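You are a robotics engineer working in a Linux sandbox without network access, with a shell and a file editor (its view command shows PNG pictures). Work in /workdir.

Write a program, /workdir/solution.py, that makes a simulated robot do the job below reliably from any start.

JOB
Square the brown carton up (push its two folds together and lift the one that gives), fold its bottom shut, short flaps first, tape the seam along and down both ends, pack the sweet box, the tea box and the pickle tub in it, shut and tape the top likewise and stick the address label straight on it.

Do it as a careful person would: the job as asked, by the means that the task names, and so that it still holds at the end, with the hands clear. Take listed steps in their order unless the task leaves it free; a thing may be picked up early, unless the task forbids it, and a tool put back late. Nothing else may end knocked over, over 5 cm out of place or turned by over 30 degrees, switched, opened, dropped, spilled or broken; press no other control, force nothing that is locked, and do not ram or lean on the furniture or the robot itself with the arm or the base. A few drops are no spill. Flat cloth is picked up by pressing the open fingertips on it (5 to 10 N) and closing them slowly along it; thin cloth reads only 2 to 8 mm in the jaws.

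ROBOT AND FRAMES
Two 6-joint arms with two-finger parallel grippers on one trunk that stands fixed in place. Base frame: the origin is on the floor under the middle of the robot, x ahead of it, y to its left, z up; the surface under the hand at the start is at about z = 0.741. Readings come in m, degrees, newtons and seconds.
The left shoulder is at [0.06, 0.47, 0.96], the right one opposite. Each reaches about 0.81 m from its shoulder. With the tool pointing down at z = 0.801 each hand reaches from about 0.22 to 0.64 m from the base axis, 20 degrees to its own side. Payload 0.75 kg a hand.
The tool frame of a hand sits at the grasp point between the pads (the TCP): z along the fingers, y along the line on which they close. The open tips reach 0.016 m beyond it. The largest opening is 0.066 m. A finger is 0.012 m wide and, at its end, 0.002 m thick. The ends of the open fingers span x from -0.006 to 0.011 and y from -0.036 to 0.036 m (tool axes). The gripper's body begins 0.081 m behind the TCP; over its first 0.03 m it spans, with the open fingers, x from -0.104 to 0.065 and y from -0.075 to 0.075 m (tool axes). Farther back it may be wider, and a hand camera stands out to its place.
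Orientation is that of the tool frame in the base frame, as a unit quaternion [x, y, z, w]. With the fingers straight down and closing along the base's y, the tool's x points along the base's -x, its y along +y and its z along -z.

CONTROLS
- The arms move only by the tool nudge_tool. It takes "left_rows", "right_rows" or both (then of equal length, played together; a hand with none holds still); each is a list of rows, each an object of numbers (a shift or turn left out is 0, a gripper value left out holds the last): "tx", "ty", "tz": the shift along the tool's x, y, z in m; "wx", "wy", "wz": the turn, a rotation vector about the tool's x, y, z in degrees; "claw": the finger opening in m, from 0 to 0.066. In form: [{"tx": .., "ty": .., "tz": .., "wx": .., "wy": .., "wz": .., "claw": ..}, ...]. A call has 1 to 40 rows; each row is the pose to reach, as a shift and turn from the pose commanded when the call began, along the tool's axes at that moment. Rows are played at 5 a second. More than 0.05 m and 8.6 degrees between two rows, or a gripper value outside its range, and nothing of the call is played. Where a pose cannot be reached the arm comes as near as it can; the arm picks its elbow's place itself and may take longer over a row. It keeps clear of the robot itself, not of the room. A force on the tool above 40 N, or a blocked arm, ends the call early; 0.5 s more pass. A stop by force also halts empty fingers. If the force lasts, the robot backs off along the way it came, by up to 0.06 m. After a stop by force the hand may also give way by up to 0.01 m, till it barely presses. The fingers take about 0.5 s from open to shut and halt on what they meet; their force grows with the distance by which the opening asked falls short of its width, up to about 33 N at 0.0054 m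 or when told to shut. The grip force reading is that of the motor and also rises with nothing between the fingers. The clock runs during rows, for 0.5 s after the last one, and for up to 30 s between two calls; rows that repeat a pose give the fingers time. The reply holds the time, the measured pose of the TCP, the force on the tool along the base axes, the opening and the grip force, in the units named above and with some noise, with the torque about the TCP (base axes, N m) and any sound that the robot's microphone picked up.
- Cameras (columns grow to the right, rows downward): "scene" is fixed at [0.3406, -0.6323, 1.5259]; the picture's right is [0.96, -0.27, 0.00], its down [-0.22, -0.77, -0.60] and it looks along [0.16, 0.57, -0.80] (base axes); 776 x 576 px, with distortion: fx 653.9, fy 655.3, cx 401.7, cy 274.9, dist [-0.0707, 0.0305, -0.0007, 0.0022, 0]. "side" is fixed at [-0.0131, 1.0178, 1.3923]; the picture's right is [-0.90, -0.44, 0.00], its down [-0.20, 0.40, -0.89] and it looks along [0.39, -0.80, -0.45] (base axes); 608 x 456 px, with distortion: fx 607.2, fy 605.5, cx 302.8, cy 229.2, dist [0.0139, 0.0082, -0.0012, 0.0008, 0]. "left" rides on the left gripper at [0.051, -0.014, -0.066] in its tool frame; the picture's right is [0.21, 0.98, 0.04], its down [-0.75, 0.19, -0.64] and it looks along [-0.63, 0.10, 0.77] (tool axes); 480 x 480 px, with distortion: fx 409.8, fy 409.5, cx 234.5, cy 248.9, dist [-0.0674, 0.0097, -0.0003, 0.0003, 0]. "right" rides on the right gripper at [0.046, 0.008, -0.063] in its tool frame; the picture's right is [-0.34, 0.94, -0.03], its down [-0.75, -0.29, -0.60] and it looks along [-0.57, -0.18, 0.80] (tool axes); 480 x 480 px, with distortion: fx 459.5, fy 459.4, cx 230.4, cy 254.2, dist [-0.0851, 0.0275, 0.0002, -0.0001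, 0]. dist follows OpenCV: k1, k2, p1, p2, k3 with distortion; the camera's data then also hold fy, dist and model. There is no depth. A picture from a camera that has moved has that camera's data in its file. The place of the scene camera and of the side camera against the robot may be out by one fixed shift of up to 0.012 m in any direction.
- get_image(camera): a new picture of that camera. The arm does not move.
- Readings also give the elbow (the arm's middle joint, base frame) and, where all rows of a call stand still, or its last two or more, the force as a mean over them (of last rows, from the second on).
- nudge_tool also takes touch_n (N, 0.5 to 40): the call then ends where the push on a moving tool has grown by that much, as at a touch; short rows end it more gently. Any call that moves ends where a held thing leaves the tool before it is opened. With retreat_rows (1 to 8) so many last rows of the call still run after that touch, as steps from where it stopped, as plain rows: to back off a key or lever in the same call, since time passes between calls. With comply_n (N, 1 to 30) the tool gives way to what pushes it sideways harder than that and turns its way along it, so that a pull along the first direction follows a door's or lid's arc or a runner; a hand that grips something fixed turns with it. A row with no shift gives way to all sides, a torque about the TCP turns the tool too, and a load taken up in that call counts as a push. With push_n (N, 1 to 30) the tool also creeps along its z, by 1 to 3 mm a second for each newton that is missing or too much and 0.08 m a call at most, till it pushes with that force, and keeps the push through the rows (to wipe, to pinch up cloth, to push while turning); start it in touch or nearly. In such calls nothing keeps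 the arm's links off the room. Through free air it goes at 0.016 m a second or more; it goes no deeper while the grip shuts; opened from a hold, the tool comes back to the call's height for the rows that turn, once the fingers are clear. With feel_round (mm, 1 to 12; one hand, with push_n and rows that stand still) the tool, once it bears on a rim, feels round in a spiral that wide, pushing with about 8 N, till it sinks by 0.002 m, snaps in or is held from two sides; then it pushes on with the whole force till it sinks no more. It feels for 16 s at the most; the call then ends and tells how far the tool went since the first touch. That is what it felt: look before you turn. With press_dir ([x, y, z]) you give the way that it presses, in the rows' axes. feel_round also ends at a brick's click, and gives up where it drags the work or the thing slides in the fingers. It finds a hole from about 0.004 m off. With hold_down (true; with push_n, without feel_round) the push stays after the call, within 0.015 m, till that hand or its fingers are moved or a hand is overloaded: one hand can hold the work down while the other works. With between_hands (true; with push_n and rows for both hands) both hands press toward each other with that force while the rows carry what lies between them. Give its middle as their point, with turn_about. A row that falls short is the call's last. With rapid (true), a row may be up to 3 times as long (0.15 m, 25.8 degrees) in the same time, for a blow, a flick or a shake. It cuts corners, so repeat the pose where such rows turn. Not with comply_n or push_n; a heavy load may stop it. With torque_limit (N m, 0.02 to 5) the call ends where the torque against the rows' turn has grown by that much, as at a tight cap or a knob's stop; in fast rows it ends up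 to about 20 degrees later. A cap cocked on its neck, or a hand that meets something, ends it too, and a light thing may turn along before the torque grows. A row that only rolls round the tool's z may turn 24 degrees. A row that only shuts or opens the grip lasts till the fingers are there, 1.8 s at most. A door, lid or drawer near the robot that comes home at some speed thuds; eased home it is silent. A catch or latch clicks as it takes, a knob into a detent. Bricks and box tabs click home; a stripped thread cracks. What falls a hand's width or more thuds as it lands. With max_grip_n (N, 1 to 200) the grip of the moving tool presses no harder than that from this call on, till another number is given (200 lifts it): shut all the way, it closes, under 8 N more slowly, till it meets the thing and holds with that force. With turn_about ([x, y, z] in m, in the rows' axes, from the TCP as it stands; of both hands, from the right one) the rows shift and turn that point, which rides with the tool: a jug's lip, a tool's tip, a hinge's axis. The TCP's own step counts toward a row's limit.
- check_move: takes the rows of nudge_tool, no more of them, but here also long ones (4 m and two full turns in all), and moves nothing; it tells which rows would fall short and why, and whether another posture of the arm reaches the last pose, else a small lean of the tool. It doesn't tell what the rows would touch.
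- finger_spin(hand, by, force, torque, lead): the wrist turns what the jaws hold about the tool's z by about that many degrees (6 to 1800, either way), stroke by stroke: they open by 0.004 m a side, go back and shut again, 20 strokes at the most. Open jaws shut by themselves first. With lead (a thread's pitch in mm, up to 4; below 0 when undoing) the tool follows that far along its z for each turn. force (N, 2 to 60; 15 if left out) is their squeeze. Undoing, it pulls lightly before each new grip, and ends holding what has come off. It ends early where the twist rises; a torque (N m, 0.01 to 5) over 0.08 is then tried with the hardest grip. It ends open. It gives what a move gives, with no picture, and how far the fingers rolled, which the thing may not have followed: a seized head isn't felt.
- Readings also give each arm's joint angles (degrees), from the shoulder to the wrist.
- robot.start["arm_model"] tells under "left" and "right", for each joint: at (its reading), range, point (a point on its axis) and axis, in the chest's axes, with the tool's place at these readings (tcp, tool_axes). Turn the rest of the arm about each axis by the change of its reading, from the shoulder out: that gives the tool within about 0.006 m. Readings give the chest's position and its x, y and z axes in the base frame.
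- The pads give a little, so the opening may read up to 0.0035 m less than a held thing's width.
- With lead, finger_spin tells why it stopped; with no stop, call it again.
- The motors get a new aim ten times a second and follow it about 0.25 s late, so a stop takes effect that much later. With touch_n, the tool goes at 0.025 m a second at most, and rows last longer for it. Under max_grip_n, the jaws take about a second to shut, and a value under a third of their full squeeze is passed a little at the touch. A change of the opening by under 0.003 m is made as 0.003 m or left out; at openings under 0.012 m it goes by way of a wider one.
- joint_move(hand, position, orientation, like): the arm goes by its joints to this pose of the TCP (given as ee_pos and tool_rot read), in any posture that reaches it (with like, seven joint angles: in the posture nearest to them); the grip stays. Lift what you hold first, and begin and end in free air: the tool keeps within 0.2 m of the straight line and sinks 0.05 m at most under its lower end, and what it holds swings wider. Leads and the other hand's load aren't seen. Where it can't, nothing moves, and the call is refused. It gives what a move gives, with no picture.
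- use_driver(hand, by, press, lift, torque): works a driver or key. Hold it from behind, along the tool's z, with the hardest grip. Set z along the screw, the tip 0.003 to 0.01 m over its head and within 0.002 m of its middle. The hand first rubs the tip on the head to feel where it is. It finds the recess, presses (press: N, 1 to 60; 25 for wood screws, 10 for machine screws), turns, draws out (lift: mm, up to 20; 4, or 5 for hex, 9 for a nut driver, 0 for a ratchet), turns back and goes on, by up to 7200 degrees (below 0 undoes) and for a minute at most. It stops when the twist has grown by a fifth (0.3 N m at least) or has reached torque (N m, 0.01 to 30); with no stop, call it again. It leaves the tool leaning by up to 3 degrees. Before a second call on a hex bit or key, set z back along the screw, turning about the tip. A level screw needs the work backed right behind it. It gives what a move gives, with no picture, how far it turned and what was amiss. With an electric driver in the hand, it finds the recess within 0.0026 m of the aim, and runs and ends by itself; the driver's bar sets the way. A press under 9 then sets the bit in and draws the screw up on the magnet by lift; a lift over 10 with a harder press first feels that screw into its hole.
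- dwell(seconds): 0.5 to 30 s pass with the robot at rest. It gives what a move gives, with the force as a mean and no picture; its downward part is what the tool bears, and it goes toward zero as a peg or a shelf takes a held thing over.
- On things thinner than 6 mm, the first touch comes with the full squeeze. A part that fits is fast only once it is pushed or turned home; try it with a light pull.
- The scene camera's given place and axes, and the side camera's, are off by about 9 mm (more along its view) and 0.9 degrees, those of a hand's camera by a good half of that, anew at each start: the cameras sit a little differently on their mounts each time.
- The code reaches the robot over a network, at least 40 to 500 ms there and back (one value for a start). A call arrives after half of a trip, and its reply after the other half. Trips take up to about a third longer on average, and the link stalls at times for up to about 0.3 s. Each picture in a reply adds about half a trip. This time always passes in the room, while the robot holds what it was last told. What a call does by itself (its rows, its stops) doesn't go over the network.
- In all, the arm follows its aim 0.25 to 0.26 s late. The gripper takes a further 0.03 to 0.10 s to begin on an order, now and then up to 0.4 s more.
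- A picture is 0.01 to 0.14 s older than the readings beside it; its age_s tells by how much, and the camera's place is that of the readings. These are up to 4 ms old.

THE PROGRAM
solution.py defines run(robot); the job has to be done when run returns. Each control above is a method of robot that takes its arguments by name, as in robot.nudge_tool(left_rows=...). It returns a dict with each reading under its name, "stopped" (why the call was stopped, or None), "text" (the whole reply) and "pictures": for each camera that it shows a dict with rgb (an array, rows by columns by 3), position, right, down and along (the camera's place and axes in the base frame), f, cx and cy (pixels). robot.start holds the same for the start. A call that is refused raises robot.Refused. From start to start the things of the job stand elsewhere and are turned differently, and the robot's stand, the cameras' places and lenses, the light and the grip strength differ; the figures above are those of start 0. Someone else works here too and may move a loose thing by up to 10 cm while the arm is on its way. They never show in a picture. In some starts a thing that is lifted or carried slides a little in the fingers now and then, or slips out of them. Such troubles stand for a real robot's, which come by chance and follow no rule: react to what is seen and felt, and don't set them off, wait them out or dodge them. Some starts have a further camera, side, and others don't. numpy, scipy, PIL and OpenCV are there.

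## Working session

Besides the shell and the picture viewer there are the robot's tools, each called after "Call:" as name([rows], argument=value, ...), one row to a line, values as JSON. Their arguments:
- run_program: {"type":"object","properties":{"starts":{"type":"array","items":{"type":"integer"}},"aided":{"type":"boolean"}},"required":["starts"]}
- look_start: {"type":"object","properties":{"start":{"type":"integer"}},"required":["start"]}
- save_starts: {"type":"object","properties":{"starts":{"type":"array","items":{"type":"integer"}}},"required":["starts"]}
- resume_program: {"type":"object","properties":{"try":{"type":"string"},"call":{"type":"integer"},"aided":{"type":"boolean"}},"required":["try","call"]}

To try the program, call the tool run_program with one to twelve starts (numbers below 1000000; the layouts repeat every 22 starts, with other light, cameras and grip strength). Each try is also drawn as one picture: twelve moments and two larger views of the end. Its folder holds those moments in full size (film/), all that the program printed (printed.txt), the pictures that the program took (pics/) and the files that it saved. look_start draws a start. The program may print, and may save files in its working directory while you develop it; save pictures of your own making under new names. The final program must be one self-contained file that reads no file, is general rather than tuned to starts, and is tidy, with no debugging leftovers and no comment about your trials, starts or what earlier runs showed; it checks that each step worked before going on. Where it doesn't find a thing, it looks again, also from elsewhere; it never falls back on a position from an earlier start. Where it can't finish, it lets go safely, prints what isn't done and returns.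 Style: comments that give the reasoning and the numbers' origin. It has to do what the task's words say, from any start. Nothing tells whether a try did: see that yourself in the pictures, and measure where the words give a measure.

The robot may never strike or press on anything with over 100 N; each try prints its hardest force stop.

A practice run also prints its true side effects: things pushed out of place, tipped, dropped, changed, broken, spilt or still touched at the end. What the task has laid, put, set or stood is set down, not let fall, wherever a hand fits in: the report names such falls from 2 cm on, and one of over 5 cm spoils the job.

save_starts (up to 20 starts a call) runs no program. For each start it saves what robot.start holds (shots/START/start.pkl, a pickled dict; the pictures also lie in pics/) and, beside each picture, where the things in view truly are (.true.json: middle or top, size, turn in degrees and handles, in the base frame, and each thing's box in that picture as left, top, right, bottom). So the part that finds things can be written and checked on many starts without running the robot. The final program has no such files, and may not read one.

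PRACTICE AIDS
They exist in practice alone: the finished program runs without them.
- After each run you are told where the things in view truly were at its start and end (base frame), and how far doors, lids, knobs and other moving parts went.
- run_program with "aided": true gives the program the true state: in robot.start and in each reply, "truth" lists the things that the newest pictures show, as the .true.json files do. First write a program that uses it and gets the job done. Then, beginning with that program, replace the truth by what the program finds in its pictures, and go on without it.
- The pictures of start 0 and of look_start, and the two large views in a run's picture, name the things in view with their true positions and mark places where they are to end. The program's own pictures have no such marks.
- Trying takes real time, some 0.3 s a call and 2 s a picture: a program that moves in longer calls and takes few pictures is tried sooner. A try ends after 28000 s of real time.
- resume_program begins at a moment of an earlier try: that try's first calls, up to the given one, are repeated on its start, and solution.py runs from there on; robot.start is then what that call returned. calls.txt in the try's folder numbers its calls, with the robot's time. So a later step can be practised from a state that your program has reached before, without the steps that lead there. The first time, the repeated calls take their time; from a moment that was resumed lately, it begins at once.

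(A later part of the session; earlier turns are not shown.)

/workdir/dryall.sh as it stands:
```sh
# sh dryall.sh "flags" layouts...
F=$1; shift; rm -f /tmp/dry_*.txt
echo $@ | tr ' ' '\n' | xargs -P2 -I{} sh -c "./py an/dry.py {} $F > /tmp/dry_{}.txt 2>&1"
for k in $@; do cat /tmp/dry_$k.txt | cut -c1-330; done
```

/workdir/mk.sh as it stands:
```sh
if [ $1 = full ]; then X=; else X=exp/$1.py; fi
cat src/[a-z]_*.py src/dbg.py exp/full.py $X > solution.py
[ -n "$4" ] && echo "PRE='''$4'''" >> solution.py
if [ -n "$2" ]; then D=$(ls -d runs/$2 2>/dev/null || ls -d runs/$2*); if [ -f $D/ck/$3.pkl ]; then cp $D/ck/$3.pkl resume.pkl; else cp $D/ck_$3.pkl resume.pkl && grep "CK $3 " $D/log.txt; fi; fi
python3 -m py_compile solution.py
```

Call:
run_program(starts=[86,24,33,37], aided=true)

```text
start 86: the program ran to its end; ended at 260 s after 179 calls; force stops 0; side effects: none; picture: runs/083_start86/film.png
truly, at the start (base frame, m): brown carton middle [0.361, -0.283, 0.733], turned -121.0 degrees; sweet box middle [0.32, -0.027, 0.748], turned 55.0 degrees; brown carton inside top [0.323, -0.26, 0.809], turned -121.0 degrees; tea box middle [0.398, -0.07, 0.75], turned -12.0 degrees; pickle tub middle [0.434, 0.127, 0.751], turned -97.0 degrees; address label middle [0.55, -0.024, 0.806], turned -84.0 degrees; brown carton left wall middle [0.376, -0.257, 0.739], turned to 2.0 degrees (shut 90.0, open 0.0); brown carton left top flap middle [0.449, -0.301, 0.739], turned to 0.0 degrees (shut 90.0, open 0.0); brown carton front top flap middle [0.437, -0.329, 0.733], turned to 0.0 degrees (shut 90.0, open 0.0); brown carton back wall middle [0.283, -0.411, 0.742], turned to 178.0 degrees (shut 90.0, open 0.0); brown carton back top flap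 middle [0.359, -0.457, 0.742], turned to 0.0 degrees (shut 90.0, open 0.0); brown carton left bottom flap middle [0.304, -0.213, 0.739], turned to 0.0 degrees (shut 90.0, open 0.0); brown carton front bottom flap middle [0.285, -0.237, 0.733], turned to 0.0 degrees (shut 90.0, open 0.0); brown carton back bottom flap middle [0.207, -0.365, 0.742], turned to 0.0 degrees (shut 90.0, open 0.0); roti cloth middle [0.509, 0.331, 0.749], its own corners [[0.521, 0.373, 0.731], [0.536, 0.305, 0.731], [0.435, 0.273, 0.733], [0.477, 0.383, 0.762]], 17% lying open; red tape gun middle [0.37, -0.64, 0.76], turned 4.0 degrees
truly, at the end (base frame, m): brown carton middle [0.361, -0.283, 0.733], turned -121.0 degrees; sweet box middle [0.32, -0.027, 0.748], turned 55.0 degrees; brown carton inside top [0.323, -0.26, 0.809], turned -121.0 degrees; tea box middle [0.398, -0.07, 0.75], turned -12.0 degrees; pickle tub middle [0.434, 0.127, 0.751], turned -97.0 degrees; address label middle [0.55, -0.024, 0.806], turned -84.0 degrees; roti cloth middle [0.509, 0.331, 0.749], its own corners [[0.521, 0.373, 0.731], [0.536, 0.305, 0.731], [0.435, 0.273, 0.733], [0.477, 0.383, 0.762]], 17% lying open; brown carton back wall middle [0.283, -0.411, 0.742], turned to 178.0 degrees (shut 90.0, open 0.0); brown carton back top flap middle [0.359, -0.457, 0.742], turned to 0.0 degrees (shut 90.0, open 0.0); brown carton back bottom flap middle [0.207, -0.365, 0.742], turned to 0.0 degrees (shut 90.0, open 0.0); red tape gun middle [0.371, -0.632, 0.76], turned 4.0 degrees
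truly, parts that move: brown carton left wall turns from 90 (shut) to 0 (open) degrees: 2 at the start, 2 to 2 on the way, 2 at the end; brown carton left top flap turns from 90 (shut) to 0 (open) degrees: 0 at the start, 0 to 0 on the way, 0 at the end; brown carton front top flap turns from 90 (shut) to 0 (open) degrees: 0 at the start, 0 to 0 on the way, 0 at the end; brown carton back wall turns from 90 (shut) to 0 (open) degrees: 178 at the start, 178 to 178 on the way, 178 at the end; brown carton back top flap turns from 90 (shut) to 0 (open) degrees: 0 at the start, 0 to 0 on the way, 0 at the end; brown carton left bottom flap turns from 90 (shut) to 0 (open) degrees: 0 at the start, 0 to 0 on the way, 0 at the end; brown carton front bottom flap turns from 90 (shut) to 0 (open) degrees: 0 at the start, 0 to 0 on the way, 0 at the end; brown carton back bottom flap turns from 90 (shut) to 0 (open) degrees: 0 at the start, 0 to 0 on the way, 0 at the end

start 24: the program ran to its end; ended at 358 s after 208 calls; force stops 0; side effects: none; picture: runs/083_start24/film.png
truly, at the start (base frame, m): brown carton middle [0.401, -0.193, 0.748], turned -75.0 degrees; sweet box middle [0.331, -0.009, 0.765], turned 146.0 degrees; brown carton inside top [0.358, -0.204, 0.824], turned -75.0 degrees; tea box middle [0.418, 0.049, 0.767], turned -93.0 degrees; pickle tub middle [0.377, 0.201, 0.766], turned 176.0 degrees; address label middle [0.532, 0.028, 0.821], turned -98.0 degrees; brown carton left bottom flap middle [0.311, -0.185, 0.754], turned to 0.0 degrees (shut 90.0, open 0.0); brown carton front bottom flap middle [0.315, -0.215, 0.748], turned to 0.0 degrees (shut 90.0, open 0.0); brown carton left wall middle [0.394, -0.163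, 0.754], turned to 2.0 degrees (shut 90.0, open 0.0); brown carton back bottom flap middle [0.353, -0.36, 0.757], turned to 0.0 degrees (shut 90.0, open 0.0); brown carton back wall middle [0.439, -0.338, 0.757], turned to 178.0 degrees (shut 90.0, open 0.0); brown carton left top flap middle [0.476, -0.142, 0.754], turned to 0.0 degrees (shut 90.0, open 0.0); brown carton front top flap middle [0.487, -0.17, 0.748], turned to 0.0 degrees (shut 90.0, open 0.0); brown carton right bottom flap middle [0.365, -0.388, 0.75], turned to -0.0 degrees (shut 90.0, open 0.0); brown carton right wall middle [0.447, -0.367, 0.75], turned to 2.0 degrees (shut 90.0, open 0.0); brown carton back top flap middle [0.525, -0.315, 0.757], turned to 0.0 degrees (shut 90.0, open 0.0)
truly, at the end (base frame, m): sweet box middle [0.331, -0.009, 0.765], turned 146.0 degrees; brown carton inside top [0.358, -0.204, 0.824], turned -75.0 degrees; tea box middle [0.418, 0.049, 0.767], turned -93.0 degrees; pickle tub middle [0.377, 0.201, 0.766], turned 176.0 degrees; address label middle [0.532, 0.028, 0.821], turned -98.0 degrees; roti cloth middle [0.431, 0.422, 0.765], its own corners [[0.431, 0.465, 0.747], [0.464, 0.404, 0.747], [0.376, 0.346, 0.749], [0.386, 0.463, 0.777]], 17% lying open; brown carton back bottom flap middle [0.353, -0.36, 0.757], turned to 0.0 degrees (shut 90.0, open 0.0); brown carton right bottom flap middle [0.365, -0.388, 0.75], turned to -0.0 degrees (shut 90.0, open 0.0); brown carton back wall middle [0.439, -0.338, 0.757], turned to 178.0 degrees (shut 90.0, open 0.0); brown carton right wall middle [0.447, -0.367, 0.75], turned to 2.0 degrees (shut 90.0, open 0.0)
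truly, parts that move: brown carton left bottom flap turns from 90 (shut) to 0 (open) degrees: 0 at the start, 0 to 0 on the way, 0 at the end; brown carton front bottom flap turns from 90 (shut) to 0 (open) degrees: 0 at the start, 0 to 0 on the way, 0 at the end; brown carton left wall turns from 90 (shut) to 0 (open) degrees: 2 at the start, 2 to 2 on the way, 2 at the end; brown carton back bottom flap turns from 90 (shut) to 0 (open) degrees: 0 at the start, 0 to 0 on the way, 0 at the end; brown carton back wall turns from 90 (shut) to 0 (open) degrees: 178 at the start, 178 to 178 on the way, 178 at the end; brown carton left top flap turns from 90 (shut) to 0 (open) degrees: 0 at the start, 0 to 0 on the way, 0 at the end; brown carton front top flap turns from 90 (shut) to 0 (open) degrees: 0 at the start, 0 to 0 on the way, 0 at the end; brown carton right bottom flap turns from 90 (shut) to 0 (open) degrees: -0 at the start, -0 to -0 on the way, -0 at the end

start 33: the program ran to its end; ended at 285 s after 205 calls; force stops 0; side effects: none; picture: runs/083_start33/film.png
truly, at the start (base frame, m): brown carton middle [0.301, -0.249, 0.745], turned -80.0 degrees; sweet box middle [0.328, 0.031, 0.76], turned -95.0 degrees; brown carton inside top [0.258, -0.256, 0.821], turned -80.0 degrees; tea box middle [0.39, -0.083, 0.762], turned -127.0 degrees; pickle tub middle [0.402, 0.139, 0.764], turned 158.0 degrees; address label middle [0.588, -0.056, 0.818], turned -94.0 degrees; brown carton right top flap middle [0.416, -0.412, 0.747], turned to -0.0 degrees (shut 90.0, open 0.0); brown carton back top flap middle [0.414, -0.381, 0.754], turned to 0.0 degrees (shut 90.0, open 0.0); brown carton back wall middle [0.327, -0.396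, 0.754], turned to 178.0 degrees (shut 90.0, open 0.0); red tape gun middle [0.311, -0.605, 0.772], turned -43.0 degrees; brown carton back bottom flap middle [0.239, -0.411, 0.754], turned to 0.0 degrees (shut 90.0, open 0.0); leaflet middle [0.679, -0.404, 0.876], turned -109.0 degrees; brown carton front top flap middle [0.389, -0.234, 0.745], turned to 0.0 degrees (shut 90.0, open 0.0); brown carton left top flap middle [0.38, -0.205, 0.751], turned to 0.0 degrees (shut 90.0, open 0.0); brown carton left wall middle [0.296, -0.219, 0.751], turned to 2.0 degrees (shut 90.0, open 0.0); brown carton front bottom flap middle [0.214, -0.263, 0.745], turned to 0.0 degrees (shut 90.0, open 0.0)
truly, at the end (base frame, m): brown carton middle [0.301, -0.249, 0.745], turned -80.0 degrees; sweet box middle [0.328, 0.031, 0.76], turned -95.0 degrees; brown carton inside top [0.258, -0.256, 0.821], turned -80.0 degrees; tea box middle [0.39, -0.083, 0.762], turned -127.0 degrees; pickle tub middle [0.402, 0.139, 0.764], turned 158.0 degrees; address label middle [0.588, -0.056, 0.818], turned -94.0 degrees; roti cloth middle [0.543, 0.356, 0.761], its own corners [[0.557, 0.397, 0.743], [0.57, 0.329, 0.743], [0.469, 0.3, 0.745], [0.513, 0.409, 0.774]], 17% lying open; brown carton back wall middle [0.327, -0.396, 0.754], turned to 178.0 degrees (shut 90.0, open 0.0); brown carton back bottom flap middle [0.239, -0.411, 0.754], turned to 0.0 degrees (shut 90.0, open 0.0); brown carton back top flap middle [0.414, -0.381, 0.754], turned to 0.0 degrees (shut 90.0, open 0.0); brown carton right top flap middle [0.416, -0.412, 0.747], turned to -0.0 degrees (shut 90.0, open 0.0); red tape gun middle [0.336, -0.634, 0.772], turned 3.0 degrees
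truly, parts that move: brown carton right top flap turns from 90 (shut) to 0 (open) degrees: -0 at the start, -0 to -0 on the way, -0 at the end; brown carton back top flap turns from 90 (shut) to 0 (open) degrees: 0 at the start, 0 to 0 on the way, 0 at the end; brown carton back wall turns from 90 (shut) to 0 (open) degrees: 178 at the start, 178 to 178 on the way, 178 at the end; brown carton back bottom flap turns from 90 (shut) to 0 (open) degrees: 0 at the start, 0 to 0 on the way, 0 at the end; brown carton front top flap turns from 90 (shut) to 0 (open) degrees: 0 at the start, 0 to 0 on the way, 0 at the end; brown carton left top flap turns from 90 (shut) to 0 (open) degrees: 0 at the start, 0 to 0 on the way, 0 at the end; brown carton left wall turns from 90 (shut) to 0 (open) degrees: 2 at the start, 2 to 2 on the way, 2 at the end; brown carton front bottom flap turns from 90 (shut) to 0 (open) degrees: 0 at the start, 0 to 0 on the way, 0 at the end

start 37: the program ran to its end; ended at 310 s after 172 calls; force stops 0; side effects: none; picture: runs/083_start37/film.png
truly, at the start (base frame, m): brown carton middle [0.351, -0.146, 0.735], turned -84.0 degrees; sweet box middle [0.375, 0.042, 0.752], turned -143.0 degrees; brown carton inside top [0.307, -0.15, 0.811], turned -84.0 degrees; tea box middle [0.327, 0.159, 0.754], turned -35.0 degrees; pickle tub middle [0.533, 0.236, 0.754], turned 150.0 degrees; address label middle [0.486, 0.125, 0.808], turned -105.0 degrees; brown carton left wall middle [0.348, -0.116, 0.741], turned to 2.0 degrees (shut 90.0, open 0.0); brown carton back wall middle [0.367, -0.295, 0.744], turned to 178.0 degrees (shut 90.0, open 0.0); brown carton left top flap middle [0.433, -0.107, 0.741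], turned to 0.0 degrees (shut 90.0, open 0.0); brown carton front top flap middle [0.44, -0.136, 0.735], turned to 0.0 degrees (shut 90.0, open 0.0); brown carton back top flap middle [0.455, -0.286, 0.744], turned to 0.0 degrees (shut 90.0, open 0.0); brown carton left bottom flap middle [0.264, -0.124, 0.741], turned to 0.0 degrees (shut 90.0, open 0.0); brown carton front bottom flap middle [0.263, -0.155, 0.735], turned to 0.0 degrees (shut 90.0, open 0.0); brown carton back bottom flap middle [0.278, -0.304, 0.744], turned to 0.0 degrees (shut 90.0, open 0.0); label feeder middle [0.511, 0.119, 0.77], turned -105.0 degrees; red tape gun middle [0.432, -0.483, 0.762], turned 13.0 degrees
truly, at the end (base frame, m): brown carton middle [0.351, -0.146, 0.735], turned -84.0 degrees; sweet box middle [0.375, 0.042, 0.752], turned -143.0 degrees; brown carton inside top [0.307, -0.15, 0.811], turned -84.0 degrees; tea box middle [0.327, 0.159, 0.754], turned -35.0 degrees; pickle tub middle [0.533, 0.236, 0.754], turned 150.0 degrees; address label middle [0.486, 0.125, 0.808], turned -105.0 degrees; roti cloth middle [0.501, 0.49, 0.751], its own corners [[0.508, 0.533, 0.733], [0.531, 0.467, 0.733], [0.435, 0.425, 0.735], [0.463, 0.538, 0.764]], 17% lying open; red tape gun middle [0.433, -0.481, 0.762], turned 22.0 degrees; brown carton back bottom flap middle [0.278, -0.304, 0.744], turned to 0.0 degrees (shut 90.0, open 0.0); brown carton back wall middle [0.367, -0.295, 0.744], turned to 178.0 degrees (shut 90.0, open 0.0)
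truly, parts that move: brown carton left wall turns from 90 (shut) to 0 (open) degrees: 2 at the start, 2 to 2 on the way, 2 at the end; brown carton back wall turns from 90 (shut) to 0 (open) degrees: 178 at the start, 178 to 178 on the way, 178 at the end; brown carton left top flap turns from 90 (shut) to 0 (open) degrees: 0 at the start, 0 to 0 on the way, 0 at the end; brown carton front top flap turns from 90 (shut) to 0 (open) degrees: 0 at the start, 0 to 0 on the way, 0 at the end; brown carton back top flap turns from 90 (shut) to 0 (open) degrees: 0 at the start, 0 to 0 on the way, 0 at the end; brown carton left bottom flap turns from 90 (shut) to 0 (open) degrees: 0 at the start, 0 to 0 on the way, 0 at the end; brown carton front bottom flap turns from 90 (shut) to 0 (open) degrees: 0 at the start, 0 to 0 on the way, 0 at the end; brown carton back bottom flap turns from 90 (shut) to 0 (open) degrees: 0 at the start, 0 to 0 on the way, 0 at the end
```

```bash
cd /workdir && for s in 86 24 33 37; do echo "# $s"; grep -v "^[0-9]\|^REFUSED\|^== CK\|^real" runs/083_start$s/log.txt | cut -c1-150 | head -20; ./py an/calls.py 083_start$s/ 70 210 gun | grep -o "gun\[.*t[0-9]*" | awk '{print $3}' | uniq | tr '\n' ' '; done
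```

```text
# 86
confirm #65 tape gun True ERR [-1,11] 4
share 68 red 0.71 33 36 
-- overturning
-- recovering 91
spot #96 tape gun True ERR [-10,-32] -28
share 99 red 0.19 30 30 False
spot #103 tape gun True ERR [-91,29] -2
TEXT 113 ['stopped in row 9 (right hand): the held thing left the tool; the commanded pose is now the measured one']
PRINT 113 the tape gun slipped out of the hand; trying again | return_gun>take_gun>right_gun ['body.move(right, way, step=.015)']
spot #122 tape gun True ERR [-2,-5] -16
spot #126 tape gun True ERR [-2,-6] -16
share 129 red 0.29 30 30 False
spot #133 tape gun True ERR [-85,42] -0
share 155 red 1.0 30 30 
confirm #159 tape gun True ERR [0,10] 4
share 162 red 0.68 33 36 
-- done
t0 t3 t1 t0 t74 t131 t176 t174 t176 t175 t174 t176 t175 t176 t175 t176 t174 t175 t176 t175 t176 t175 t176 t174 t176 t174 t176 t175 t174 t176 t175 t176 t174 t176 t175 t174 t176 t105 t48 t6 t0 t1 t2 t1 t0 # 24
share 70 red 0.92 36 36 
-- overturning
-- recovering 93
spot #98 tape gun True ERR [2,-8] -17
share 101 red 0.35 30 30 False
spot #105 tape gun True ERR [84,-27] -6
PRINT 114 the jaws missed the tape gun; trying again | return_gun>take_gun>right_gun>grasp ["raise Missed(f'the jaws missed the {thing.name}')"]
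spot #123 tape gun False
spot #127 tape gun False
spot #131 tape gun False
spot #135 tape gun False
spot #139 tape gun False
spot #143 tape gun False
spot #147 tape gun True ERR [-1,-9] -17
spot #151 tape gun False
spot #155 tape gun True ERR [4,-28] -25
share 158 red 0.19 30 30 False
spot #162 tape gun True ERR [-96,-9] 1
share 184 red 1.0 30 30 
share 191 red 0.81 36 36 
t0 t4 t2 t0 t74 t125 t176 t175 t174 t176 t175 t176 t175 t174 t176 t174 t176 t174 t176 t175 t176 t174 t176 t174 t176 t174 t175 t176 t174 t176 t175 t174 t176 t174 t176 t174 t176 t174 t176 t174 t175 t174 t176 t174 t176 t175 t176 t175 t176 t174 t176 t175 t176 t174 t176 t175 t176 t175 t176 t175 t176 t109 t49 t5 t0 t2 t0 # 33
spot #57 address label False
share 96 red 0.61 30 36 
-- overturning
-- recovering 119
spot #124 tape gun True ERR [-1,-12] -19
share 127 red 0.42 30 30 False
spot #131 tape gun True ERR [-92,28] -5
share 153 red 1.0 30 30 
share 160 red 0.61 30 36 
TEXT 165 ['stopped in row 6 (right hand): the held thing left the tool; the commanded pose is now the measured one']
PRINT 165 the tape gun slipped out of the hand; trying again | return_gun>take_gun ['body.move(right, over, step=.015)']
share 181 red 1.0 30 30 
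share 188 red 0.61 30 36 
-- done
t0 t3 t1 t0 t75 t134 t176 t174 t176 t175 t174 t176 t174 t176 t175 t176 t174 t176 t106 t48 t4 t0 t3 t1 t0 # 37
confirm #88 tape gun True ERR [-3,-4] -1
share 91 red 0.68 30 36 
-- overturning
-- recovering 114
spot #119 tape gun True ERR [-74,-9] 155
share 122 red 0.29 30 30 False
spot #126 tape gun True ERR [-90,-8] 0
share 148 red 1.0 30 30 
share 155 red 0.71 30 36 
-- done
t0 t2 t0 t75 t135 t176 t175 t176 t175 t176 t174 t176 t175 t174 t176 t175 t174 t176 t175 t176 t174 t176 t115 t50 t5 t0 t2 t1 t0 
```

```bash
cd /workdir && sh dryall.sh "-r" 1 3 12 17 | cut -c1-200; cp -r src src_v16; rm -f resume.pkl; sh mk.sh full
```

```text
1 OK bottom [400,-60,-25] bend [400,-80,-65] flat [420,-166,-72] fill [360,-40,5] top [400,-40,-25] | t=1070 n=469 cpu=21
3 OK bottom [400,-60,-25] bend [400,-60,-65] flat [420,-120,-72] fill [380,-20,5] top [400,-40,-25] | t=1135 n=500 cpu=24
12 OK bottom [432,-60,-32] bend [432,-60,-65] flat [492,-140,-72] fill [392,20,-2] top [432,-40,-25] | t=1162 n=518 cpu=25
17 OK bottom [388,-60,-25] bend [408,-60,-65] flat [448,-120,-72] fill [368,-20,-2] top [408,-40,-25] | t=1151 n=508 cpu=21
```

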